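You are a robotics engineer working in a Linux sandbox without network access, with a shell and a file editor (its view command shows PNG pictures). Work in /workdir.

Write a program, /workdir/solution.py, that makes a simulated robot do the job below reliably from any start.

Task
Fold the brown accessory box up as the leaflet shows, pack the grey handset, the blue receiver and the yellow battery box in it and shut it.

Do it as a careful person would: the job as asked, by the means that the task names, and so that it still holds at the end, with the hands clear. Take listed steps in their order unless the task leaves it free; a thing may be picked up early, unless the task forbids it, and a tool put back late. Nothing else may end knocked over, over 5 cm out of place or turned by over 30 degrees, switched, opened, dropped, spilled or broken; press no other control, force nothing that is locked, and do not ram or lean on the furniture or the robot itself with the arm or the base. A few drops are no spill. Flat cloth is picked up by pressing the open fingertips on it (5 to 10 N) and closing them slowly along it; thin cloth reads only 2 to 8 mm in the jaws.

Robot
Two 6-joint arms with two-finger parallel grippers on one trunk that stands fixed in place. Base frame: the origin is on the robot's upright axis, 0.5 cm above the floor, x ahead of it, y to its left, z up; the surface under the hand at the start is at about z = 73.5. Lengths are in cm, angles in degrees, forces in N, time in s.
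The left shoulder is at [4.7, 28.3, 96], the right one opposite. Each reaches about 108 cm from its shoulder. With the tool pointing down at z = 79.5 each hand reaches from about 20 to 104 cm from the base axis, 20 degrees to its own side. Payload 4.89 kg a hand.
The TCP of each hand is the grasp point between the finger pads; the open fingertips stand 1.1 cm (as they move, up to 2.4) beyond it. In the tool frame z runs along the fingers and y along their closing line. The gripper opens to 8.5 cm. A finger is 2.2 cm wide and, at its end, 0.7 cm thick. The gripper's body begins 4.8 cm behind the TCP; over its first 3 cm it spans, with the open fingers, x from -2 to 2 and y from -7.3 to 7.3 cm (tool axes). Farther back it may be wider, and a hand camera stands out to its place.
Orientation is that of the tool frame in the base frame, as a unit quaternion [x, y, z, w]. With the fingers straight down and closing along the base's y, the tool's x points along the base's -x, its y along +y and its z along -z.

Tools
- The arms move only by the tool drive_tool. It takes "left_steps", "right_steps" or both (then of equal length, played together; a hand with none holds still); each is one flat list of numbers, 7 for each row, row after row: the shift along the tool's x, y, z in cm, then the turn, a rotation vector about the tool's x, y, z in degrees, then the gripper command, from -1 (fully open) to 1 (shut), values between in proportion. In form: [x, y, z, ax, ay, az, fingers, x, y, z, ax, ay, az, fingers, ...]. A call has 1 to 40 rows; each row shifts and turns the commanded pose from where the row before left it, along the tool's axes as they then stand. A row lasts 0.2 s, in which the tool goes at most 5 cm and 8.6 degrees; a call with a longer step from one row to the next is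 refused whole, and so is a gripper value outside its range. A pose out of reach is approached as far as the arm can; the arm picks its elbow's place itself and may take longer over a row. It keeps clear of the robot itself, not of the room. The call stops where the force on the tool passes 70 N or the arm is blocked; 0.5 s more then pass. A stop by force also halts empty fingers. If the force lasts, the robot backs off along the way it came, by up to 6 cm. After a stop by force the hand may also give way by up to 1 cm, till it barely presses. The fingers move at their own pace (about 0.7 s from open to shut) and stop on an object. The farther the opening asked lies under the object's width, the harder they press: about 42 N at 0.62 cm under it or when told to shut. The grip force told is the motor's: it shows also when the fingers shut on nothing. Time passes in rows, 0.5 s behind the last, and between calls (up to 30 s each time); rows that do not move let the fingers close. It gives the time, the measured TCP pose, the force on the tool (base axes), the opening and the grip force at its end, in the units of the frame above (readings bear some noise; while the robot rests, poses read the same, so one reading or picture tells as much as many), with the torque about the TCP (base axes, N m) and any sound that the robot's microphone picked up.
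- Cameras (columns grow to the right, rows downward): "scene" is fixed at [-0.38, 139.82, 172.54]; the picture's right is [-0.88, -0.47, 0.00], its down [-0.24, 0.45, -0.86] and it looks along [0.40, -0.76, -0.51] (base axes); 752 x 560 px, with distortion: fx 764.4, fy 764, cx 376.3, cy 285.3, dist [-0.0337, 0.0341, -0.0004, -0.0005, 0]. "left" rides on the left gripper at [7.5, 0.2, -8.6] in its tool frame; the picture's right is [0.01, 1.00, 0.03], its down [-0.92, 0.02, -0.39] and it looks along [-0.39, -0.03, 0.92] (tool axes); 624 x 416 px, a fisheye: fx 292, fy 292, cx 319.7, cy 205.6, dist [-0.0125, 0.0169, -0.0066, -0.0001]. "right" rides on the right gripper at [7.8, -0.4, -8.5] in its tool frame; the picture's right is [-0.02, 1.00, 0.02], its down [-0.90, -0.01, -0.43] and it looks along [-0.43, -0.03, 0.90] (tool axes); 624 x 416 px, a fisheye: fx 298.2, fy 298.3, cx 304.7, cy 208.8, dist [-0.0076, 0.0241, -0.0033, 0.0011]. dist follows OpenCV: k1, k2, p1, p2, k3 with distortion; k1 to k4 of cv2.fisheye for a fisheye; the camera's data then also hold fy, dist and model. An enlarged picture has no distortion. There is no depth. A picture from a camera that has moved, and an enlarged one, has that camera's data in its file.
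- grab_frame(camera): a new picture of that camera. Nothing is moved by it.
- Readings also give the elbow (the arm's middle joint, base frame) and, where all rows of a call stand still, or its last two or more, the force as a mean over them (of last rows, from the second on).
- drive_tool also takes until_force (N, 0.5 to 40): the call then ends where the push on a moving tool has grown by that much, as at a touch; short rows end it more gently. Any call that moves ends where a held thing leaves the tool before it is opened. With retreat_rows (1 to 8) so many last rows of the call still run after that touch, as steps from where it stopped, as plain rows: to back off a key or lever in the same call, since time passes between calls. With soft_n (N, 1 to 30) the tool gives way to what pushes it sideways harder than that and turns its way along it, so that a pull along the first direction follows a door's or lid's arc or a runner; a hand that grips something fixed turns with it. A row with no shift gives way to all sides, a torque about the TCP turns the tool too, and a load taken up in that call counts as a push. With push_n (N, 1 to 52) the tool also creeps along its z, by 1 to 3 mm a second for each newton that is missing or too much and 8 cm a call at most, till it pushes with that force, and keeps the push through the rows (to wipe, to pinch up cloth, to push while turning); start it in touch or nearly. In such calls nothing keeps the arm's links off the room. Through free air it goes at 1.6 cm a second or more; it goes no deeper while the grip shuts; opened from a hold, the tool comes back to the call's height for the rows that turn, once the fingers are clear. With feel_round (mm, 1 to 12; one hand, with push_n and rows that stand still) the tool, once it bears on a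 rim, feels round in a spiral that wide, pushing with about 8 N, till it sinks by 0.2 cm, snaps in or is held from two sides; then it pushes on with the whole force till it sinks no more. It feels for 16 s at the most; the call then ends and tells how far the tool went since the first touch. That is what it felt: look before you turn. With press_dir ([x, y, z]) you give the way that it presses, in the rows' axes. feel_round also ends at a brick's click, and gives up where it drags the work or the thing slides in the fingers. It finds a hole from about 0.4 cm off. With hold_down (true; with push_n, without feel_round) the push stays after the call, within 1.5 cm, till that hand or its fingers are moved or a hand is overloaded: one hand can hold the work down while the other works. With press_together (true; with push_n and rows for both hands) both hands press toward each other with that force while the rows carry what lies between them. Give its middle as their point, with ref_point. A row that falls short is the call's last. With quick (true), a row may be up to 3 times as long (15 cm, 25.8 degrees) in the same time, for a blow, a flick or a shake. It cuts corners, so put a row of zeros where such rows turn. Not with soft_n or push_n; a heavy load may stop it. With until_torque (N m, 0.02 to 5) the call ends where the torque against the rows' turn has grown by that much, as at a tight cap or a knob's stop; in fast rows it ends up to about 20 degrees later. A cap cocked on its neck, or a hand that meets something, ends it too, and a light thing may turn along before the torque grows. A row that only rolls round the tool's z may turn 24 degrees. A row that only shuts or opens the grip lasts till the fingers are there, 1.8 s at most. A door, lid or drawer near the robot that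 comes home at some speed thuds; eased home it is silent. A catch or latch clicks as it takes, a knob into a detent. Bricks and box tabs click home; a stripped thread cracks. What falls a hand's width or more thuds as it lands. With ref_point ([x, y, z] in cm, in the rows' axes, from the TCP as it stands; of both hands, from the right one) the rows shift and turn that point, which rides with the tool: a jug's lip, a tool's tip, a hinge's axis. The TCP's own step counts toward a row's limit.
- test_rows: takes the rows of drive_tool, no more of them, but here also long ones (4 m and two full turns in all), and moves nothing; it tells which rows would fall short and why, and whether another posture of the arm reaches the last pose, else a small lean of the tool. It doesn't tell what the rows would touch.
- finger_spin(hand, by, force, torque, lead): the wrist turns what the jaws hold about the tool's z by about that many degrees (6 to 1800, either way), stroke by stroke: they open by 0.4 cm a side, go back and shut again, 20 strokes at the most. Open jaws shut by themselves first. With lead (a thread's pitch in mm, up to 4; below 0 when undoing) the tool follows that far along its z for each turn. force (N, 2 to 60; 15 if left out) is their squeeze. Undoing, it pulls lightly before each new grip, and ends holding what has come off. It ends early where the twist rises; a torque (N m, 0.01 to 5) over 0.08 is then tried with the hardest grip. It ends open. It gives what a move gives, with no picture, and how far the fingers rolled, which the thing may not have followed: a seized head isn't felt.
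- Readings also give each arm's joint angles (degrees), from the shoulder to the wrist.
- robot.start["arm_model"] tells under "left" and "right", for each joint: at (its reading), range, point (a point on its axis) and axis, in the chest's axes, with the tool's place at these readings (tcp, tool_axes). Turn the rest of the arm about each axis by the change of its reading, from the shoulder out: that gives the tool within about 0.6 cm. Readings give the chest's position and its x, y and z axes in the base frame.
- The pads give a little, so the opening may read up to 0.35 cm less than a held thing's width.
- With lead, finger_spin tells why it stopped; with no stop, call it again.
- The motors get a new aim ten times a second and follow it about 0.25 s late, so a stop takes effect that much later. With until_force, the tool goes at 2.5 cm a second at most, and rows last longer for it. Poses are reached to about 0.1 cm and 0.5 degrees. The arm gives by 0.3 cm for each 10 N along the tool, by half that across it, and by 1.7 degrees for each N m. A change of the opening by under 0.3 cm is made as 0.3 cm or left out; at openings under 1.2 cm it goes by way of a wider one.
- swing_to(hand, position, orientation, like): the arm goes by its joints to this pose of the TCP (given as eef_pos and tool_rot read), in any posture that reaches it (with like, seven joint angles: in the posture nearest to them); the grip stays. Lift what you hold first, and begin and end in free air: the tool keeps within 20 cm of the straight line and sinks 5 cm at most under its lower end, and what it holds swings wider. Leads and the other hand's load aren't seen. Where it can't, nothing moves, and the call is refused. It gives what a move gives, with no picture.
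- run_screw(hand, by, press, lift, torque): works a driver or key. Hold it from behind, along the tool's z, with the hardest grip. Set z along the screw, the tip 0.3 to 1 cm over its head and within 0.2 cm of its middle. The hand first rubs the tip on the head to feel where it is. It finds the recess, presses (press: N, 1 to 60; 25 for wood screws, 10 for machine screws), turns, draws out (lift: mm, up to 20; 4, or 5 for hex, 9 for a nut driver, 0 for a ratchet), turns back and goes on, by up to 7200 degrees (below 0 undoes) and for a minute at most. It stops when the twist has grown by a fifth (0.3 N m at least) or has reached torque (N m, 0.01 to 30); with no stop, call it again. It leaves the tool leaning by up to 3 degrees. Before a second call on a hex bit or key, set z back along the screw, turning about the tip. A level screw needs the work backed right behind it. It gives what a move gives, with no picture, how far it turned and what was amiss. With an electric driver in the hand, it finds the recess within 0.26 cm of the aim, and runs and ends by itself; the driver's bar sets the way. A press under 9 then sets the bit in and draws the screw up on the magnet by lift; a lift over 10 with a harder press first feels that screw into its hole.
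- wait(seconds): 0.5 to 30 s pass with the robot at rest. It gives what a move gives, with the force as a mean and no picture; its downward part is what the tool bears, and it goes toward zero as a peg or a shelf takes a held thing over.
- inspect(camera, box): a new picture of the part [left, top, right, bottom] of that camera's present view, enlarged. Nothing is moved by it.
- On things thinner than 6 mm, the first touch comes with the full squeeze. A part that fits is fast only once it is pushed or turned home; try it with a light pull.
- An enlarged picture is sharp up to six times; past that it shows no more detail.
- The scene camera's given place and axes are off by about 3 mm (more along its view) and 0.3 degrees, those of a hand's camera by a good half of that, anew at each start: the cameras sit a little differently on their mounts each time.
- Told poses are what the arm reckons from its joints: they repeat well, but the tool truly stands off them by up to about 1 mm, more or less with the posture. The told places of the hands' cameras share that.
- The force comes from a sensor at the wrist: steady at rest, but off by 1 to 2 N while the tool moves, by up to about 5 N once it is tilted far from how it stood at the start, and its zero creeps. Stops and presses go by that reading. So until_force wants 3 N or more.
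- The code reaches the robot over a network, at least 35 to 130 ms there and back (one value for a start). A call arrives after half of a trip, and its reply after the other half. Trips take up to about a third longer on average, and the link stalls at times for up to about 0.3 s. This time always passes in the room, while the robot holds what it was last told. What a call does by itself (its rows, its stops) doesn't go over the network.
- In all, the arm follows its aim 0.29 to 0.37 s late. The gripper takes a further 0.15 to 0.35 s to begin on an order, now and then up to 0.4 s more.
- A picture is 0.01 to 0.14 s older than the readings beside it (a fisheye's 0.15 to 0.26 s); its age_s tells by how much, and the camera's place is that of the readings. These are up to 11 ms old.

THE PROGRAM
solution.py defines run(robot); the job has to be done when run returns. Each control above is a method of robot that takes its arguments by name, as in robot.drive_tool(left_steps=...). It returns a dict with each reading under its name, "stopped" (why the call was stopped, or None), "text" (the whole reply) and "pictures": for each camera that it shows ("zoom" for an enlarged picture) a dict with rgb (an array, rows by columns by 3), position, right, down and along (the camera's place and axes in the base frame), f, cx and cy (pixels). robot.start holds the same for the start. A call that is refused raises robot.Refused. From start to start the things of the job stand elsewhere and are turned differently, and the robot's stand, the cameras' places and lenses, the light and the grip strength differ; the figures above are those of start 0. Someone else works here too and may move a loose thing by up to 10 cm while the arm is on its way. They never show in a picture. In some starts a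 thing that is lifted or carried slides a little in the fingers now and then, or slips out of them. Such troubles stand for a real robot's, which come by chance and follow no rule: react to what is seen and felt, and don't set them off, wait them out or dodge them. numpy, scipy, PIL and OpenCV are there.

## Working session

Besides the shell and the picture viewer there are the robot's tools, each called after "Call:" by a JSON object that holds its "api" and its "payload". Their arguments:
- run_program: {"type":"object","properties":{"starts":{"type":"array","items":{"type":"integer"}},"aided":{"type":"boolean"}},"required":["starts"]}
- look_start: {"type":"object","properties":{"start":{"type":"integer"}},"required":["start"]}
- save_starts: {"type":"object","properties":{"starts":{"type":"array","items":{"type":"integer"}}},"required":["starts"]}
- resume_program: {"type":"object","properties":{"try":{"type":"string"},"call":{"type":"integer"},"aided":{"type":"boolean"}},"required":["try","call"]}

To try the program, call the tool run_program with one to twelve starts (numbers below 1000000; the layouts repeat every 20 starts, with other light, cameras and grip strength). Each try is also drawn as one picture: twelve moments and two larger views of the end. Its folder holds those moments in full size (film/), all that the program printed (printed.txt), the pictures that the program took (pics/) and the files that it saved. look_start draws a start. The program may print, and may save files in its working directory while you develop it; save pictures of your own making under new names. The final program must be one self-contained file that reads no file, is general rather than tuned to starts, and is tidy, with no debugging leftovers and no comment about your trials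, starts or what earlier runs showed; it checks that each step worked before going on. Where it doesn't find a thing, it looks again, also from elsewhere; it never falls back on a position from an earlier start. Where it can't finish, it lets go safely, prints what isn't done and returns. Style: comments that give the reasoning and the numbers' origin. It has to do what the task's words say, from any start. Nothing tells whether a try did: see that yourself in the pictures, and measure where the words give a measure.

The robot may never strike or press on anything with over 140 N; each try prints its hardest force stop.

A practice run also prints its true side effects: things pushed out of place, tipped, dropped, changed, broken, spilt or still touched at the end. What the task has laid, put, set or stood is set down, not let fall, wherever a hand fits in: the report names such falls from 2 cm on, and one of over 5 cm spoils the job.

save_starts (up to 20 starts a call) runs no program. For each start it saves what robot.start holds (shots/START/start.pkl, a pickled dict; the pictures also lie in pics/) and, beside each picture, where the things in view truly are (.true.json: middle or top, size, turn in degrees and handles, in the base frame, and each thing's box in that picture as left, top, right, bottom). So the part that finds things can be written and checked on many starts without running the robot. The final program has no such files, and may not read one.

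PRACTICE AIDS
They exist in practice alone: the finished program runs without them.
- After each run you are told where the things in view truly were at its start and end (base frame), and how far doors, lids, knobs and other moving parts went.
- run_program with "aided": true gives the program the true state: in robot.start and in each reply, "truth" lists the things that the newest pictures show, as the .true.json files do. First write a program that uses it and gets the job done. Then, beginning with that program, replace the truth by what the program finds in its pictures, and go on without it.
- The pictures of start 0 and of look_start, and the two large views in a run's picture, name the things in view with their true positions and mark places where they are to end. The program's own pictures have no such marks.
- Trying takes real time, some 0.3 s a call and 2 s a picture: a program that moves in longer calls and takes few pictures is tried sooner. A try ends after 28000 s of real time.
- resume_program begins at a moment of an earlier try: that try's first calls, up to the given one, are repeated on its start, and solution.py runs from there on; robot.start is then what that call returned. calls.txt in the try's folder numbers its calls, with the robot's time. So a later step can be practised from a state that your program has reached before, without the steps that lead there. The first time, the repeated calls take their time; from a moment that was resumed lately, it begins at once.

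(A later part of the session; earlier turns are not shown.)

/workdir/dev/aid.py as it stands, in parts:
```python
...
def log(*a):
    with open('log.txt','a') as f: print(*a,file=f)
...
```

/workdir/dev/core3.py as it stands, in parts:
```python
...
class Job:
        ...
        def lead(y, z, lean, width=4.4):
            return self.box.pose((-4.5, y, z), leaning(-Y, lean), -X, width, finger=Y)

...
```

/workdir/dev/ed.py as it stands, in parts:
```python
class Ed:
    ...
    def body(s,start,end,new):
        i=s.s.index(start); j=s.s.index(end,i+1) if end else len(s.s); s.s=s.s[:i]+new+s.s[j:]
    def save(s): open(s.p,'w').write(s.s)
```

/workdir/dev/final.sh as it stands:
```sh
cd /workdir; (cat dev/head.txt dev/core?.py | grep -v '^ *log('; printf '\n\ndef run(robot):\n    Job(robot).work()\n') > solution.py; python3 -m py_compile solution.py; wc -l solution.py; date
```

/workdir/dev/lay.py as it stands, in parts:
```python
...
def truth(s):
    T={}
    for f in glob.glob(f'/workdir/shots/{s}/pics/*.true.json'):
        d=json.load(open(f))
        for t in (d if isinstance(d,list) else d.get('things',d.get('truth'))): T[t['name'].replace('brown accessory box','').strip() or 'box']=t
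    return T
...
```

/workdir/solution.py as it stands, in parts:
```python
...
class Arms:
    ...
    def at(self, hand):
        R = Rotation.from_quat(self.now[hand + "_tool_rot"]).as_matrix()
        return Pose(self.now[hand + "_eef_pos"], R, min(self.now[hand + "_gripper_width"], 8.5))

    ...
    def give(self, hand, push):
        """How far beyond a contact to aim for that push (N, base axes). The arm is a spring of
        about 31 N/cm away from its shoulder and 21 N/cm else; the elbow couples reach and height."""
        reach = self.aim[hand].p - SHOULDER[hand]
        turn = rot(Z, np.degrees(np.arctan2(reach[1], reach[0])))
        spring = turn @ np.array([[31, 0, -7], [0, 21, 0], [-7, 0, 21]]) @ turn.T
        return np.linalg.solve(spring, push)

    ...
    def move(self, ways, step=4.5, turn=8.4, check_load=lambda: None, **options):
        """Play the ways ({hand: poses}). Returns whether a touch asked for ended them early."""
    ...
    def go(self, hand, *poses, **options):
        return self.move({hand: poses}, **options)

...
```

```bash
cd /workdir && sh dev/final.sh; grep -E ' tuck |^==' runs/048_start59/log.txt | cut -c1-170; echo; grep -E ' tuck |^==' runs/039_start47/log.txt | tail -26 | head -16 | cut -c1-150; for d in runs/036* runs/04[012]*; do echo -n "$(grep '^== .*located' $d/log.txt | grep -m1 'FL' | grep -oE '(LW|RW)[0-9]+' | tr '\n' ' ')| "; done
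```

```text
1475 solution.py
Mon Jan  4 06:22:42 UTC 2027
== 15 440s located at [71.2 -6.2] -2.0 err [0.03 0.02 0.  ] -0.4 LS89 RS89 LF90 RF90 LB85 FW89 WT87 IW92 LW89 RW88 FL48
== 38 484s located at [71.5 -6.3] 0.0 err [0.11 0.09 0.  ] -0.7 LS89 RS89 LF90 RF90 LB85 RB87 FW89 WT87 IW92 BW42 LID15 LW89 RW88 FL48
42 tuck 490s lF[-0.3 0.4 0.1] w8.52 rF[-0.5 -0.3 0.8] w0.0 BW46 LID16 box[71.5, -6.1, 74.9] y0 t0
43 tuck 491s lF[-0.2 1.1 0.1] w8.52 LB90 RB90 BW91 LID27 box[71.5, -6.1, 74.9] y-1 t0
44 tuck 493s lF[0.1 4.0 1.5] w8.52 LID44 box[71.5, -6.2, 74.9] y-1 t0
45 tuck 494s lF[0.9 3.2 1.3] w8.52 FW90 LID60
46 tuck 495s lF[0.2 3.6 0.6] w8.52 LID69
47 tuck 497s rF[-0.5 0.0 0.0] w0.0 FW89 box[71.5, -6.3, 74.9] y-1 t0
48 tuck 498s lF[-0.1 -0.3 1.4] w8.52 rF[-0.5 -1.0 1.1] w0.0 BW90 LID70 FL60
49 tuck 499s lF[-0.3 2.5 0.6] w8.52 rF[0.6 -2.9 2.7] w0.0 LB89 RB89 BW88 LID73 FL68
50 tuck 500s lF[0.2 5.1 -1.8] w8.52 rF[-1.4 -5.5 2.6] w0.0 FL87
51 tuck 500s lF[0.4 6.4 -2.0] w8.52 rF[-1.3 -5.8 2.5] w0.0 LID74 FL103 box[71.5, -6.4, 74.9] y0 t0
52 tuck 501s lF[0.0 5.8 -1.7] w8.56 rF[-0.6 -5.0 2.8] w0.0 LID76 FL105 box[71.5, -6.4, 74.9] y-1 t0
53 tuck 502s lF[-0.5 4.9 -1.3] w8.52 rF[-0.8 -4.7 2.1] w0.0 BW87 LID77 FL106
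54 tuck 503s lF[-0.1 5.4 0.6] w8.56 rF[-0.1 -5.5 1.0] w0.0 BW88 LID79 box[71.5, -6.5, 75.0] y-1 t0
55 tuck 504s lF[0.4 3.6 2.7] w8.56 rF[-1.2 -4.7 0.9] w0.0 BW87 LID81 FL105 box[71.5, -6.5, 74.9] y-1 t0
56 tuck 505s lF[-1.3 4.6 6.1] w8.56 LID82
57 tuck 506s lF[-1.8 6.8 9.8] w8.6 BW86 LID84
58 tuck 508s rF[-1.0 0.3 0.4] w0.0 BW87 LID87 FL90 box[71.5, -6.6, 74.9] y-1 t0
59 tuck 509s lF[0.4 0.8 1.7] w8.52 BW86 LID89 FL89
60 tuck 510s lF[0.0 1.2 2.6] w8.52 BW87 LID91 FL88
62 tuck 518s lF[-0.2 -0.2 -0.2] w8.52 
== 67 526s located at [71.5 -6.6] -1.0 err [-0.   -0.16  0.  ] 0.4 LS89 RS89 LF90 RF90 LB89 RB89 FW89 WT87 IW92 BW87 LID92 LW89 RW88 FL87
== 67 526s END at [71.5 -6.6] -1.0 err [-0.   -0.16  0.  ] 0.4 LS89 RS89 LF90 RF90 LB89 RB89 FW89 WT87 IW92 BW87 LID92 LW89 RW88 FL87

== 195 311s located [62.58 -4.33 74.26] -0.4
== 229 366s located [62.58 -4.32 74.26] -0.4
== 277 441s located [62.6  -4.32 74.26] -0.4
== 299 484s located [62.77 -4.37 74.26] 1.6
303 tuck 490s lF[0.5 2.4 0.7] w8.47 rF[-0.3 0.2 1.9] w0.0 
304 tuck 491s lF[0.0 3.2 0.9] w8.53 
305 tuck 493s lF[0.1 5.7 2.5] w8.53 
306 tuck 494s lF[0.8 4.5 1.2] w8.53 
307 tuck 495s lF[0.7 4.6 1.0] w8.53 
308 tuck 496s rF[-0.3 0.7 1.5] w0.0 
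309 tuck 497s lF[-3.9 8.9 11.2] w8.6 rF[2.2 -7.6 1.6] w0.0 
310 tuck 498s lF[-2.0 10.1 18.8] w8.6 rF[1.8 -7.0 1.2] w0.0 
311 tuck 498s lF[-2.0 8.5 27.5] w8.6 rF[1.2 -6.7 -2.5] w0.0 
312 tuck 499s lF[1.5 8.1 13.5] w8.6 rF[0.1 -5.3 2.0] w0.0 
313 tuck 500s lF[1.0 9.0 3.4] w8.64 rF[-1.5 -5.6 2.2] w0.0 
314 tuck 501s lF[0.2 7.3 -1.3] w8.6 rF[-1.3 -5.2 2.7] w0.0 
LW90 RW91 | LW90 RW94 | LW92 RW94 | LW92 RW89 | LW94 RW93 | LW93 RW93 | LW92 RW93 | LW93 RW92 | LW94 RW94 | LW91 RW91 | LW92 RW92 | LW92 RW91 | | | LW94 RW93 | | | LW92 RW91 | LW90 RW92 | LW93 RW92 | LW92 RW92 | LW92 RW91 | LW91 RW92 | LW93 RW91 | LW89 RW91 | LW92 RW89 | LW93 RW92 | LW92 RW92 | LW89 RW91 | LW90 RW95 | 
```

```bash
cd /workdir; for r in 042_start34 042_start21; do grep -E ' roll_front ' runs/$r/log.txt | tail -9 | cut -c1-170; echo; done; sed -n '95,175p' runs/043_start51/calls.txt | awk '{printf "%s:%s:%s ", $1,$2,substr($4,1,1)}'
```

```text
147 roll_front 244s lF[0.6 -6.0 1.8] w2.63 LS87 RS87 LF90 RF90 FW90 WT12 IW131 box[63.4, 7.5, 73.5] y-180 t0
148 roll_front 246s lF[0.6 -10.6 1.0] w1.85 LS88 RS88 FW91 WT24 box[63.4, 7.6, 73.5] y180 t0
149 roll_front 248s lF[1.0 -10.1 2.0] w1.41 WT40 IW127
156 roll_front 257s lF[0.1 0.4 1.8] w0.93 rF[-1.0 0.3 14.4] w0.0 WT60 box[63.4, 7.7, 73.6] y180 t0
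157 roll_front 258s lF[-0.4 1.1 6.2] w0.93 rF[-0.9 -0.2 21.1] w0.0 LS89 RS89 WT61 IW118 box[63.4, 7.7, 73.5] y180 t0
158 roll_front 259s lF[0.5 1.5 4.1] w0.96 rF[0.3 -1.2 27.3] w0.0 FW90 WT80 IW100 box[63.5, 7.7, 73.5] y180 t0 heard: click, click
159 roll_front 260s lF[-0.2 1.4 6.8] w0.96 rF[-1.9 -2.1 36.4] w0.0 WT85 IW96
160 roll_front 262s rF[-0.8 1.2 0.0] w0.0 WT87 IW94 LID0
161 roll_front 264s lF[-0.7 0.2 -0.4] w2.96 FW89 WT85 box[63.4, 7.8, 73.5] y180 t0

138 roll_front 229s lF[2.1 -13.6 1.1] w1.81 LS90 RS90 LF90 RF90 FW91 WT18 IW137 box[66.7, 5.4, 74.8] y179 t0
139 roll_front 231s lF[-0.2 -15.1 6.1] w1.48 WT31 IW133 box[66.7, 5.5, 74.8] y179 t0
146 roll_front 242s lF[0.3 -0.5 4.4] w0.92 rF[-1.7 -1.1 10.7] w0.0 WT60
147 roll_front 243s lF[-0.8 -0.3 8.9] w0.92 rF[1.1 -1.3 17.5] w0.0 IW119
148 roll_front 244s lF[-0.6 0.6 7.2] w0.92 rF[-0.3 -2.1 24.2] w0.0 FW90 WT74 IW106
149 roll_front 245s lF[-0.8 0.3 8.7] w0.97 rF[-0.1 -3.1 31.5] w0.0 WT84 IW97 heard: click, click
150 roll_front 246s lF[-1.1 3.3 8.4] w0.97 rF[1.6 -4.2 38.5] w0.0 WT95 IW86
151 roll_front 247s rF[0.8 0.3 -0.7] w0.0 FW89 LID0 box[66.8, 5.8, 74.8] y179 t0
152 roll_front 250s lF[-0.2 -1.2 -0.6] w2.95 WT93 box[66.7, 5.8, 74.8] y179 t0

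95:161.9:g 96:162.1:g 97:163.3:d 98:165.0:d 99:166.2:d 100:167.5:d 101:168.4:d 102:169.3:d 103:171.2:d 104:172.5:d 105:175.6:d 106:177.5:d 107:179.4:d 108:180.3:d 109:181.2:d 110:182.3:d 111:183.2:d 112:184.3:d 113:185.9:d 114:187.6:d 115:188.7:w 116:190.2:d 117:191.2:w 118:192.4:w 119:194.2:d 120:195.3:d 121:196.8:d 122:197.7:d 123:198.6:d 124:199.6:d 125:200.7:d 126:202.8:d 127:207.6:d 128:208.7:w 129:208.9:g 130:209.0:g 131:212.4:d 132:213.5:w 133:213.6:g 134:213.7:g 135:214.9:d 136:216.8:d 137:218.1:d 138:219.3:d 139:221.2:d 140:222.5:d 141:224.2:d 142:226.5:d 143:232.1:w 144:234.4:d 145:236.3:d 146:237.4:d 147:238.6:d 148:239.5:d 149:240.8:d 150:241.7:d 151:242.6:d 152:243.5:d 153:244.3:d 154:246.2:d 155:247.5:d 156:249.2:d 157:251.5:d 158:257.1:w 159:258.6:d 160:262.7:d 161:263.8:w 162:263.9:g 163:264.0:g 164:267.0:d 165:268.1:w 166:268.2:g 167:268.4:g 168:269.5:d 169:271.4:d 170:273.5:d 171:274.4:d 172:275.7:d 173:276.6:d 174:277.5:d 175:278.3:d 
```

```bash
cd /workdir && python3 - <<'E'
import glob,json,re
for d in sorted(glob.glob('runs/036*')+glob.glob('runs/04[12]*')):
    L=open(d+'/log.txt').read().split('\n'); k=[i for i,l in enumerate(L) if ' roll_front ' in l and 'click' in l]
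    if not k: continue
    n=int(L[k[-1]].split()[0]); R={}
    for line in open(d+'/truth.jsonl'):
        j=json.loads(line)
        if n-1<=j['n']<=n+3: R[j['n']]=j['r']
    h=max(('left','right'),key=lambda h:R[n][h+'_force'][2])
    wt=lambda r:[t['now'] for t in r['truth'] if 'wall top' in t['name']][0]
    try: print(d[-11:],'F',R[n][h+'_force'][2],R[n+1][h+'_force'][2],'sunk',round(R[n][h+'_eef_pos'][2]-R[n+1][h+'_eef_pos'][2],2),'WT',[wt(R[m]) for m in (n,n+1,n+3)])
    except Exception as e: print(d,e)
E
```

```text
036_start11 F 32.9 0.5 sunk -3.33 WT [92.7, 94.5, 92.6]
036_start12 F 24.6 33.0 sunk 0.12 WT [81.9, 89.2, 87.9]
036_start13 F 24.7 33.2 sunk 0.12 WT [80.4, 84.1, 85.0]
036_start14 F 32.0 -1.0 sunk -3.29 WT [82.7, 84.0, 82.1]
036_start15 F 27.3 36.5 sunk 0.11 WT [80.9, 84.5, 84.8]
036_start18 F 31.6 40.1 sunk 0.16 WT [81.8, 91.6, 90.4]
036_start19 F 34.1 0.3 sunk -3.15 WT [81.2, 81.8, 79.9]
/036_start2 F 28.5 38.0 sunk 0.12 WT [82.1, 90.6, 89.2]
/036_start3 F 35.4 43.6 sunk 0.12 WT [82.6, 90.7, 89.4]
/036_start5 F 33.4 -0.7 sunk -3.19 WT [80.4, 80.6, 78.6]
/036_start8 F 25.7 35.1 sunk 0.18 WT [80.2, 94.2, 92.3]
/036_start9 F 26.9 36.1 sunk 0.15 WT [80.8, 90.1, 88.5]
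041_start20 F 29.0 35.4 sunk 0.22 WT [81.2, 95.0, 93.2]
041_start21 F 33.6 41.6 sunk 0.1 WT [86.1, 91.3, 90.2]
041_start22 F 26.1 34.6 sunk 0.11 WT [80.9, 88.1, 87.5]
041_start34 F 29.1 36.1 sunk 0.15 WT [80.9, 89.4, 88.0]
041_start36 F 35.5 42.1 sunk 0.12 WT [85.5, 92.4, 91.5]
041_start38 F 27.0 34.9 sunk 0.16 WT [80.9, 90.7, 89.3]
042_start21 F 31.5 38.5 sunk 0.16 WT [84.0, 95.0, 93.2]
042_start22 F 35.2 41.8 sunk 0.16 WT [83.5, 93.1, 91.9]
042_start27 F 28.5 36.9 sunk 0.12 WT [81.2, 90.1, 88.6]
042_start34 F 27.3 36.4 sunk 0.09 WT [80.4, 84.5, 85.0]
042_start36 F 34.7 41.5 sunk 0.17 WT [84.2, 94.2, 92.6]
042_start38 F 26.6 34.7 sunk 0.19 WT [82.1, 95.1, 93.2]
```

```bash
cd /workdir && python3 - <<'E'
import sys; sys.path.insert(0,'dev'); from ed import Ed
e=Ed('core3.py')
e.body('        # Each of the two tabs clicks 0.1 cm','        arms.go(self.back, top + Z * 3)','''        # Each of the two tabs clicks 0.1 cm before it is right down; with the pads' give, the hand
        # has to sink 0.15 cm more. The pinching hand sinks along with the wall.
        clicks, caught_at = arms.clicks, -np.inf
        for force in (10, 20, 30, 42, 52, 62, 72):
            pinch = lead(-7.53, 1.5 - force / 70, 0, 0.6)
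            arms.move({self.back: [top + arms.give(self.back, -force * Z)], hand: [pinch]}, step=0.6)
            height = arms.at(self.back).p[2]
            if arms.clicks >= clicks + 2:
                caught_at = max(caught_at, height)
            if height < caught_at - 0.15:
                break
''')
e.save()
E
sh dev/final.sh; sed -n '/Each of the two tabs/,/def fold_lid_edges/p' solution.py
```

```text
1477 solution.py
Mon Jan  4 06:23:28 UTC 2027
        # Each of the two tabs clicks 0.1 cm before it is right down; with the pads' give, the hand
        # has to sink 0.15 cm more. The pinching hand sinks along with the wall.
        clicks, caught_at = arms.clicks, -np.inf
        for force in (10, 20, 30, 42, 52, 62, 72):
            pinch = lead(-7.53, 1.5 - force / 70, 0, 0.6)
            arms.move({self.back: [top + arms.give(self.back, -force * Z)], hand: [pinch]}, step=0.6)
            height = arms.at(self.back).p[2]
            if arms.clicks >= clicks + 2:
                caught_at = max(caught_at, height)
            if height < caught_at - 0.15:
                break
        arms.go(self.back, top + Z * 3)
        arms.go(hand, arms.aim[hand].opened(3), arms.aim[hand].opened(3) + Z * 5)

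    def fold_lid_edges(self, names):
```

Call:
{"api": "run_program", "payload": {"starts": [63,64,65,66,67,68,69,70,71,72,73,74]}}

```text
start 63: the program ran to its end; ended at 526 s after 318 calls; force stops 0; side effects: none; picture: runs/049_start63/film.png
truly, at the start (base frame, cm): brown accessory box middle [64.4, 6.5, 74.7], turned 32.0 degrees; grey handset middle [82.2, -5.7, 75.5], turned -64.0 degrees; brown accessory box inside top [64.3, 6.6, 74.8], turned 32.0 degrees; blue receiver middle [69.8, -26.4, 75.8], turned 116.0 degrees; yellow battery box middle [71.0, 48.9, 75.3], turned -80.0 degrees; brown accessory box lid flap middle [48.7, 31.1, 74.7], turned to 0.0 degrees (shut 90.0, open 0.0); brown accessory box lid middle [53.7, 23.3, 74.7], turned to -0.0 degrees (shut 90.0, open 0.0); brown accessory box right lid wing middle [61.8, 28.8, 74.7], turned to 0.0 degrees (shut 90.0, open 0.0); brown accessory box left front ear middle [61.0, -8.0, 74.7], turned to 0.0 degrees (shut 90.0, open 0.0); brown accessory box left lid wing middle [45.3, 18.3, 74.7], turned to 0.0 degrees (shut 90.0, open 0.0); brown accessory box left side middle [55.4, 0.7, 74.7], turned to 0.0 degrees (shut 90.0, open 0.0); brown accessory box back wall middle [58.9, 15.1, 74.7], turned to -0.0 degrees (shut 90.0, open 0.0); brown accessory box right back ear middle [68.0, 20.8, 74.7], turned to 0.0 degrees (shut 90.0, open 0.0); brown accessory box front wall middle [69.9, -2.1, 74.7], turned to -0.0 degrees (shut 90.0, open 0.0); brown accessory box wall top middle [71.2, -4.2, 74.7], turned to -0.0 degrees (shut 90.0, open 0.0); brown accessory box inner wall middle [72.4, -6.1, 74.7], turned to 0.0 degrees (shut 90.0, open 0.0)
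truly, at the end (base frame, cm): brown accessory box inside top [64.4, 1.4, 74.8], turned 1.0 degrees; brown accessory box back wall middle [64.2, 9.5, 76.7], turned to 86.8 degrees (shut 90.0, open 0.0); brown accessory box wall top middle [64.5, -6.6, 78.8], turned to 92.7 degrees (shut 90.0, open 0.0); brown accessory box front wall middle [64.5, -6.9, 76.7], turned to 89.3 degrees (shut 90.0, open 0.0); brown accessory box lid flap middle [64.5, -5.8, 77.5], turned to 87.1 degrees (shut 90.0, open 0.0); brown accessory box inner wall middle [64.5, -6.2, 76.7], turned to 86.3 degrees (shut 90.0, open 0.0); brown accessory box left lid wing middle [56.2, 1.6, 77.4], turned to 89.8 degrees (shut 90.0, open 0.0); brown accessory box lid middle [64.4, 2.0, 78.9], turned to 91.9 degrees (shut 90.0, open 0.0); brown accessory box left side middle [55.7, 1.1, 76.7], turned to 90.3 degrees (shut 90.0, open 0.0); brown accessory box right lid wing middle [72.5, 1.8, 77.4], turned to 91.6 degrees (shut 90.0, open 0.0); brown accessory box right side middle [73.0, 1.4, 76.7], turned to 90.1 degrees (shut 90.0, open 0.0)
truly, parts that move: brown accessory box lid flap turns from 90 (shut) to 0 (open) degrees: 0 at the start, 0 to 103.8 on the way, 87.1 at the end; brown accessory box lid turns from 90 (shut) to 0 (open) degrees: -0 at the start, -0.1 to 91.9 on the way, 91.9 at the end; brown accessory box right lid wing turns from 90 (shut) to 0 (open) degrees: 0 at the start, 0 to 157.8 on the way, 91.6 at the end; brown accessory box left front ear turns from 90 (shut) to 0 (open) degrees: 0 at the start, -68.4 to 148.1 on the way, 89.5 at the end; brown accessory box left lid wing turns from 90 (shut) to 0 (open) degrees: 0 at the start, 0 to 158.7 on the way, 89.8 at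 the end; brown accessory box left side turns from 90 (shut) to 0 (open) degrees: 0 at the start, 0 to 157.5 on the way, 90.3 at the end; brown accessory box back wall turns from 90 (shut) to 0 (open) degrees: -0 at the start, -0.4 to 90.6 on the way, 86.8 at the end; brown accessory box right back ear turns from 90 (shut) to 0 (open) degrees: 0 at the start, -69.2 to 150.2 on the way, 89.3 at the end
The box is folded, packed and shut.

start 64: the program ran to its end; ended at 554 s after 330 calls; force stops 0; side effects: none; picture: runs/049_start64/film.png
truly, at the start (base frame, cm): brown accessory box middle [74.5, 9.1, 73.4], turned -1.0 degrees; grey handset middle [68.2, -25.8, 74.2], turned -11.0 degrees; brown accessory box inside top [74.5, 9.3, 73.5], turned -1.0 degrees; blue receiver middle [62.7, -39.6, 74.5], turned -161.0 degrees; yellow battery box middle [84.4, 48.9, 74.0], turned 133.0 degrees; brown accessory box left back ear middle [64.0, 19.5, 73.4], turned to 0.0 degrees (shut 90.0, open 0.0); brown accessory box left lid wing middle [65.1, 29.5, 73.4], turned to 0.0 degrees (shut 90.0, open 0.0); brown accessory box left side middle [63.8, 9.4, 73.4], turned to 0.0 degrees (shut 90.0, open 0.0); brown accessory box back wall middle [74.7, 19.4, 73.4], turned to -0.0 degrees (shut 90.0, open 0.0); brown accessory box lid middle [74.9, 29.1, 73.4], turned to 0.0 degrees (shut 90.0, open 0.0); brown accessory box left front ear middle [63.6, -1.0, 73.4], turned to -0.0 degrees (shut 90.0, open 0.0); brown accessory box lid flap middle [75.1, 38.3, 73.4], turned to 0.0 degrees (shut 90.0, open 0.0); brown accessory box inner wall middle [74.2, -5.8, 73.4], turned to 0.0 degrees (shut 90.0, open 0.0); brown accessory box wall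 top middle [74.2, -3.5, 73.4], turned to 0.0 degrees (shut 90.0, open 0.0); brown accessory box right back ear middle [85.4, 19.1, 73.4], turned to 0.0 degrees (shut 90.0, open 0.0); brown accessory box right lid wing middle [84.6, 29.1, 73.4], turned to 0.0 degrees (shut 90.0, open 0.0)
truly, at the end (base frame, cm): blue receiver middle [66.0, -7.2, 74.8], turned -91.0 degrees; brown accessory box wall top middle [68.0, -12.5, 77.5], turned to 92.7 degrees (shut 90.0, open 0.0); brown accessory box front wall middle [68.0, -12.8, 75.4], turned to 89.3 degrees (shut 90.0, open 0.0); brown accessory box lid flap middle [68.0, -11.6, 76.6], turned to 87.9 degrees (shut 90.0, open 0.0); brown accessory box left lid wing middle [59.9, -4.1, 76.3], turned to 89.5 degrees (shut 90.0, open 0.0); brown accessory box left side middle [59.5, -4.5, 75.4], turned to 91.0 degrees (shut 90.0, open 0.0); brown accessory box lid middle [68.1, -3.9, 77.9], turned to 90.5 degrees (shut 90.0, open 0.0); brown accessory box back wall middle [68.2, 3.7, 75.4], turned to 86.6 degrees (shut 90.0, open 0.0); brown accessory box right side middle [76.7, -4.8, 75.4], turned to 90.5 degrees (shut 90.0, open 0.0)
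truly, parts that move: brown accessory box left back ear turns from 90 (shut) to 0 (open) degrees: 0 at the start, -63.4 to 153.4 on the way, 89.3 at the end; brown accessory box left lid wing turns from 90 (shut) to 0 (open) degrees: 0 at the start, 0 to 155.1 on the way, 89.5 at the end; brown accessory box left side turns from 90 (shut) to 0 (open) degrees: 0 at the start, 0 to 156 on the way, 91 at the end; brown accessory box back wall turns from 90 (shut) to 0 (open) degrees: -0 at the start, -0.2 to 90.6 on the way, 86.6 at the end; brown accessory box lid turns from 90 (shut) to 0 (open) degrees: 0 at the start, -0.8 to 90.5 on the way, 90.5 at the end; brown accessory box left front ear turns from 90 (shut) to 0 (open) degrees: -0 at the start, -63.4 to 151.8 on the way, 89.5 at the end; brown accessory box lid flap turns from 90 (shut) to 0 (open) degrees: 0 at the start, 0 to 104.7 on the way, 87.9 at the end; brown accessory box inner wall turns from 90 (shut) to 0 (open) degrees: 0 at the start, 0 to 136.9 on the way, 86.3 at the end
The box is folded, packed and shut.

start 65: the program ran to its end; ended at 563 s after 362 calls; force stops 0; side effects: none; picture: runs/049_start65/film.png
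truly, at the start (base frame, cm): brown accessory box middle [68.5, -6.6, 74.0], turned 12.0 degrees; grey handset middle [54.4, -29.7, 74.8], turned -61.0 degrees; brown accessory box inside top [68.5, -6.4, 74.1], turned 12.0 degrees; blue receiver middle [71.3, -33.7, 75.1], turned -89.0 degrees; yellow battery box middle [65.6, 28.3, 74.6], turned 49.0 degrees; brown accessory box left lid wing middle [54.8, 11.2, 74.0], turned to 0.0 degrees (shut 90.0, open 0.0); brown accessory box lid flap middle [62.5, 22.0, 74.0], turned to 0.0 degrees (shut 90.0, open 0.0); brown accessory box lid middle [64.4, 12.9, 74.0], turned to 0.0 degrees (shut 90.0, open 0.0); brown accessory box inner wall middle [71.6, -21.2, 74.0], turned to 0.0 degrees (shut 90.0, open 0.0); brown accessory box left back ear middle [56.0, 1.1, 74.0], turned to 0.0 degrees (shut 90.0, open 0.0); brown accessory box wall top middle [71.1, -18.9, 74.0], turned to 0.0 degrees (shut 90.0, open 0.0); brown accessory box back wall middle [66.4, 3.4, 74.0], turned to -0.0 degrees (shut 90.0, open 0.0); brown accessory box left front ear middle [60.2, -19.0, 74.0], turned to -0.0 degrees (shut 90.0, open 0.0); brown accessory box right lid wing middle [73.9, 15.2, 74.0], turned to 0.0 degrees (shut 90.0, open 0.0); brown accessory box front wall middle [70.6, -16.6, 74.0], turned to -0.0 degrees (shut 90.0, open 0.0); brown accessory box left side middle [58.0, -8.8, 74.0], turned to 0.0 degrees (shut 90.0, open 0.0)
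truly, at the end (base frame, cm): brown accessory box middle [62.0, 0.9, 74.0], turned 1.0 degrees; brown accessory box inside top [62.0, 1.1, 74.1], turned 1.0 degrees; brown accessory box left back ear middle [55.6, 8.7, 76.0], turned to 89.3 degrees (shut 90.0, open 0.0); brown accessory box back wall middle [61.9, 9.2, 76.0], turned to 86.8 degrees (shut 90.0, open 0.0); brown accessory box wall top middle [62.1, -6.9, 78.1], turned to 91.2 degrees (shut 90.0, open 0.0); brown accessory box front wall middle [62.1, -7.2, 76.0], turned to 89.3 degrees (shut 90.0, open 0.0); brown accessory box lid flap middle [62.1, -6.1, 76.8], turned to 87.1 degrees (shut 90.0, open 0.0); brown accessory box inner wall middle [62.1, -6.5, 76.1], turned to 87.8 degrees (shut 90.0, open 0.0); brown accessory box lid middle [62.0, 1.7, 78.3], turned to 91.9 degrees (shut 90.0, open 0.0); brown accessory box left lid wing middle [53.8, 1.3, 76.7], turned to 89.2 degrees (shut 90.0, open 0.0); box leaflet middle [91.0, 22.4, 87.1], turned -75.0 degrees; brown accessory box left side middle [53.4, 0.8, 76.0], turned to 89.5 degrees (shut 90.0, open 0.0); brown accessory box right side middle [70.7, 1.1, 76.0], turned to 89.2 degrees (shut 90.0, open 0.0)
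truly, parts that move: brown accessory box left lid wing turns from 90 (shut) to 0 (open) degrees: 0 at the start, 0 to 156.9 on the way, 89.2 at the end; brown accessory box lid flap turns from 90 (shut) to 0 (open) degrees: 0 at the start, 0 to 109.1 on the way, 87.1 at the end; brown accessory box lid turns from 90 (shut) to 0 (open) degrees: 0 at the start, -0.7 to 91.9 on the way, 91.9 at the end; brown accessory box inner wall turns from 90 (shut) to 0 (open) degrees: 0 at the start, 0 to 126.1 on the way, 87.8 at the end; brown accessory box left back ear turns from 90 (shut) to 0 (open) degrees: 0 at the start, -54 to 151.2 on the way, 89.3 at the end; brown accessory box wall top turns from 90 (shut) to 0 (open) degrees: 0 at the start, 0 to 93.3 on the way, 91.2 at the end; brown accessory box back wall turns from 90 (shut) to 0 (open) degrees: -0 at the start, -0.5 to 90.6 on the way, 86.8 at the end; brown accessory box left front ear turns from 90 (shut) to 0 (open) degrees: -0 at the start, -54.1 to 148 on the way, 89.5 at the end
Looking again: something holds the hand back
The box is folded, packed and shut.

start 66: the program ran to its end; ended at 573 s after 368 calls; force stops 0; side effects: none; picture: runs/049_start66/film.png
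truly, at the start (base frame, cm): brown accessory box middle [71.5, 4.2, 74.9], turned 42.0 degrees; grey handset middle [96.9, -19.0, 75.7], turned 47.0 degrees; brown accessory box inside top [71.4, 4.3, 75.0], turned 42.0 degrees; blue receiver middle [82.5, -24.2, 76.0], turned -151.0 degrees; yellow battery box middle [88.6, 51.4, 75.5], turned -45.0 degrees; brown accessory box right lid wing middle [65.1, 25.7, 74.9], turned to 0.0 degrees (shut 90.0, open 0.0); brown accessory box right back ear middle [72.6, 18.9, 74.9], turned to 0.0 degrees (shut 90.0, open 0.0); brown accessory box lid middle [58.1, 19.0, 74.9], turned to -0.0 degrees (shut 90.0, open 0.0); brown accessory box lid flap middle [51.9, 25.8, 74.9], turned to 0.0 degrees (shut 90.0, open 0.0); brown accessory box back wall middle [64.6, 11.8, 74.9], turned to -0.0 degrees (shut 90.0, open 0.0); brown accessory box left lid wing middle [50.7, 12.6, 74.9], turned to 0.0 degrees (shut 90.0, open 0.0); brown accessory box right side middle [79.4, 11.4, 74.9], turned to 0.0 degrees (shut 90.0, open 0.0); brown accessory box left front ear middle [70.6, -10.7, 74.9], turned to 0.0 degrees (shut 90.0, open 0.0); brown accessory box left back ear middle [56.8, 4.5, 74.9], turned to 0.0 degrees (shut 90.0, open 0.0); brown accessory box left side middle [63.6, -3.0, 74.9], turned to 0.0 degrees (shut 90.0, open 0.0); brown accessory box inner wall middle [81.6, -6.9, 74.9], turned to 0.0 degrees (shut 90.0, open 0.0)
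truly, at the end (base frame, cm): blue receiver middle [68.1, -7.2, 76.3], turned -90.0 degrees; brown accessory box wall top middle [70.0, -12.5, 79.0], turned to 92.4 degrees (shut 90.0, open 0.0); brown accessory box front wall middle [70.0, -12.8, 77.0], turned to 89.3 degrees (shut 90.0, open 0.0); brown accessory box lid flap middle [70.0, -11.6, 77.8], turned to 87.2 degrees (shut 90.0, open 0.0); brown accessory box left side middle [61.4, -4.6, 77.0], turned to 89.6 degrees (shut 90.0, open 0.0); brown accessory box left lid wing middle [61.8, -4.2, 77.6], turned to 89.7 degrees (shut 90.0, open 0.0); brown accessory box lid middle [70.0, -3.9, 79.2], turned to 91.7 degrees (shut 90.0, open 0.0); brown accessory box back wall middle [70.0, 3.7, 77.0], turned to 86.7 degrees (shut 90.0, open 0.0); brown accessory box right lid wing middle [78.2, -4.2, 77.6], turned to 91.0 degrees (shut 90.0, open 0.0); brown accessory box right side middle [78.7, -4.6, 77.0], turned to 89.5 degrees (shut 90.0, open 0.0)
truly, parts that move: brown accessory box right lid wing turns from 90 (shut) to 0 (open) degrees: 0 at the start, 0 to 156.2 on the way, 91 at the end; brown accessory box right back ear turns from 90 (shut) to 0 (open) degrees: 0 at the start, -68.6 to 148.8 on the way, 89.3 at the end; brown accessory box lid turns from 90 (shut) to 0 (open) degrees: -0 at the start, -0.8 to 91.7 on the way, 91.7 at the end; brown accessory box lid flap turns from 90 (shut) to 0 (open) degrees: 0 at the start, 0 to 108.7 on the way, 87.2 at the end; brown accessory box back wall turns from 90 (shut) to 0 (open) degrees: -0 at the start, -0.2 to 90.6 on the way, 86.7 at the end; brown accessory box left lid wing turns from 90 (shut) to 0 (open) degrees: 0 at the start, 0 to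 155.8 on the way, 89.7 at the end; brown accessory box right side turns from 90 (shut) to 0 (open) degrees: 0 at the start, 0 to 157.6 on the way, 89.5 at the end; brown accessory box left front ear turns from 90 (shut) to 0 (open) degrees: 0 at the start, -54.3 to 149.1 on the way, 89.5 at the end
Looking again: the receiver slipped out of the fingers
The box is folded, packed and shut.

start 67: the program ran to its end; ended at 802 s after 508 calls; force stops 0; side effects: none; picture: runs/049_start67/film.png
truly, at the start (base frame, cm): brown accessory box middle [62.6, -20.8, 74.7], turned 14.0 degrees; grey handset middle [57.7, -43.0, 75.5], turned -86.0 degrees; brown accessory box inside top [62.5, -20.7, 74.9], turned 14.0 degrees; blue receiver middle [87.2, -25.8, 75.8], turned -148.0 degrees; yellow battery box middle [64.5, 13.3, 75.4], turned 109.0 degrees; brown accessory box lid flap middle [55.3, 7.4, 74.7], turned to 0.0 degrees (shut 90.0, open 0.0); brown accessory box lid middle [57.6, -1.5, 74.7], turned to 0.0 degrees (shut 90.0, open 0.0); brown accessory box right lid wing middle [67.0, 1.2, 74.7], turned to 0.0 degrees (shut 90.0, open 0.0); brown accessory box left lid wing middle [48.1, -3.7, 74.7], turned to 0.0 degrees (shut 90.0, open 0.0); brown accessory box left front ear middle [54.8, -33.6, 74.7], turned to -0.0 degrees (shut 90.0, open 0.0); brown accessory box back wall middle [60.0, -10.9, 74.7], turned to -0.0 degrees (shut 90.0, open 0.0); brown accessory box left side middle [52.2, -23.5, 74.7], turned to 0.0 degrees (shut 90.0, open 0.0); brown accessory box right back ear middle [70.4, -8.3, 74.7], turned to 0.0 degrees (shut 90.0, open 0.0); brown accessory box left back ear middle [49.7, -13.7, 74.7],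 turned to 0.0 degrees (shut 90.0, open 0.0); brown accessory box wall top middle [65.7, -33.0, 74.7], turned to 0.0 degrees (shut 90.0, open 0.0); brown accessory box inner wall middle [66.3, -35.3, 74.7], turned to 0.0 degrees (shut 90.0, open 0.0)
truly, at the end (base frame, cm): brown accessory box middle [62.9, -4.6, 74.7], turned 0.0 degrees; grey handset middle [61.3, -1.1, 75.8], turned -90.0 degrees; brown accessory box inside top [62.9, -4.4, 74.9], turned 0.0 degrees; blue receiver middle [60.9, -7.4, 76.1], turned 90.0 degrees; yellow battery box middle [68.0, -7.0, 75.7], turned -180.0 degrees; brown accessory box lid flap middle [62.7, 13.6, 92.4], turned to 47.6 degrees (shut 90.0, open 0.0); brown accessory box inner wall middle [63.0, -16.8, 77.4], turned to 92.6 degrees (shut 90.0, open 0.0); brown accessory box wall top middle [63.0, -17.1, 75.4], turned to 9.0 degrees (shut 90.0, open 0.0); brown accessory box left lid wing middle [54.5, 9.0, 85.2], turned to 89.3 degrees (shut 90.0, open 0.0); brown accessory box lid middle [62.7, 10.3, 84.2], turned to 15.9 degrees (shut 90.0, open 0.0); brown accessory box left front ear middle [56.6, -12.6, 77.0], turned to 85.8 degrees (shut 90.0, open 0.0); brown accessory box front wall middle [62.9, -14.8, 75.0], turned to 7.6 degrees (shut 90.0, open 0.0); brown accessory box right lid wing middle [70.9, 9.2, 85.2], turned to 91.7 degrees (shut 90.0, open 0.0); brown accessory box right front ear middle [69.0, -12.7, 76.7], turned to 82.4 degrees (shut 90.0, open 0.0); brown accessory box left side middle [54.0, -4.6, 76.8], turned to 84.1 degrees (shut 90.0, open 0.0); brown accessory box back wall middle [62.8, 5.1, 76.2], turned to 44.4 degrees (shut 90.0, open 0.0)
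truly, parts that move: brown accessory box lid flap turns from 90 (shut) to 0 (open) degrees: 0 at the start, 0 to 99.1 on the way, 47.6 at the end; brown accessory box lid turns from 90 (shut) to 0 (open) degrees: 0 at the start, -0.6 to 34.9 on the way, 15.9 at the end; brown accessory box right lid wing turns from 90 (shut) to 0 (open) degrees: 0 at the start, 0 to 157.3 on the way, 91.7 at the end; brown accessory box left lid wing turns from 90 (shut) to 0 (open) degrees: 0 at the start, 0 to 154 on the way, 89.3 at the end; brown accessory box left front ear turns from 90 (shut) to 0 (open) degrees: -0 at the start, -64 to 150 on the way, 85.8 at the end; brown accessory box back wall turns from 90 (shut) to 0 (open) degrees: -0 at the start, -1.1 to 90.7 on the way, 44.4 at the end; brown accessory box left side turns from 90 (shut) to 0 (open) degrees: 0 at the start, 0 to 156.1 on the way, 84.1 at the end; brown accessory box right back ear turns from 90 (shut) to 0 (open) degrees: 0 at the start, -68.6 to 148.9 on the way, 85.7 at the end
Looking again: the box is no longer where it was
Looking again: the box is no longer where it was
Looking again: the box is no longer where it was
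Looking again: the box is no longer where it was
Looking again: the box is no longer where it was
Stopped: the lid would not stay shut. Not done: shutting the box.

start 68: the program ran to its end; ended at 515 s after 316 calls; force stops 0; side effects: none; picture: runs/049_start68/film.png
truly, at the start (base frame, cm): brown accessory box middle [61.8, -9.2, 73.6], turned -31.0 degrees; grey handset middle [66.3, -32.6, 74.4], turned 74.0 degrees; brown accessory box inside top [61.9, -9.1, 73.7], turned -31.0 degrees; blue receiver middle [54.2, -45.8, 74.7], turned 23.0 degrees; yellow battery box middle [59.8, 17.8, 74.2], turned 133.0 degrees; brown accessory box inner wall middle [54.1, -22.1, 73.6], turned to 0.0 degrees (shut 90.0, open 0.0); brown accessory box right front ear middle [65.7, -23.6, 73.6], turned to -0.0 degrees (shut 90.0, open 0.0); brown accessory box wall top middle [55.3, -20.1, 73.6], turned to 0.0 degrees (shut 90.0, open 0.0); brown accessory box front wall middle [56.6, -18.0, 73.6], turned to -0.0 degrees (shut 90.0, open 0.0); brown accessory box left back ear middle [57.8, 5.0, 73.6], turned to 0.0 degrees (shut 90.0, open 0.0); brown accessory box left lid wing middle [63.7, 13.1, 73.6], turned to 0.0 degrees (shut 90.0, open 0.0); brown accessory box left side middle [52.6, -3.7, 73.6], turned to 0.0 degrees (shut 90.0, open 0.0); brown accessory box back wall middle [67.0, -0.4, 73.6], turned to -0.0 degrees (shut 90.0, open 0.0); brown accessory box left front ear middle [47.3, -12.7, 73.6], turned to -0.0 degrees (shut 90.0, open 0.0); brown accessory box lid middle [72.0, 7.9, 73.6], turned to 0.0 degrees (shut 90.0, open 0.0); brown accessory box right side middle [71.0, -14.7, 73.6], turned to 0.0 degrees (shut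 90.0, open 0.0)
truly, at the end (base frame, cm): brown accessory box middle [63.1, -2.1, 73.6], turned 0.0 degrees; brown accessory box wall top middle [63.2, -9.9, 77.7], turned to 92.7 degrees (shut 90.0, open 0.0); brown accessory box front wall middle [63.2, -10.2, 75.6], turned to 89.3 degrees (shut 90.0, open 0.0); brown accessory box lid flap middle [63.2, -9.1, 77.0], turned to 88.2 degrees (shut 90.0, open 0.0); brown accessory box back wall middle [63.1, 6.2, 75.6], turned to 86.6 degrees (shut 90.0, open 0.0); brown accessory box left lid wing middle [54.9, -1.7, 76.6], turned to 90.0 degrees (shut 90.0, open 0.0); brown accessory box left side middle [54.5, -2.1, 75.6], turned to 89.7 degrees (shut 90.0, open 0.0); brown accessory box lid middle [63.1, -1.3, 78.1], turned to 90.0 degrees (shut 90.0, open 0.0); brown accessory box right side middle [71.8, -2.0, 75.6], turned to 89.4 degrees (shut 90.0, open 0.0)
truly, parts that move: brown accessory box inner wall turns from 90 (shut) to 0 (open) degrees: 0 at the start, 0 to 127.3 on the way, 86.3 at the end; brown accessory box right front ear turns from 90 (shut) to 0 (open) degrees: -0 at the start, -70.7 to 146.9 on the way, 89.5 at the end; brown accessory box wall top turns from 90 (shut) to 0 (open) degrees: 0 at the start, 0 to 94.7 on the way, 92.7 at the end; brown accessory box front wall turns from 90 (shut) to 0 (open) degrees: -0 at the start, -0.1 to 90.7 on the way, 89.3 at the end; brown accessory box left back ear turns from 90 (shut) to 0 (open) degrees: 0 at the start, -61.8 to 150 on the way, 89.3 at the end; brown accessory box left lid wing turns from 90 (shut) to 0 (open) degrees: 0 at the start, 0 to 156.4 on the way, 90 at the end; brown accessory box left side turns from 90 (shut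) to 0 (open) degrees: 0 at the start, 0 to 155.6 on the way, 89.7 at the end; brown accessory box back wall turns from 90 (shut) to 0 (open) degrees: -0 at the start, -0.1 to 90.6 on the way, 86.6 at the end
The box is folded, packed and shut.

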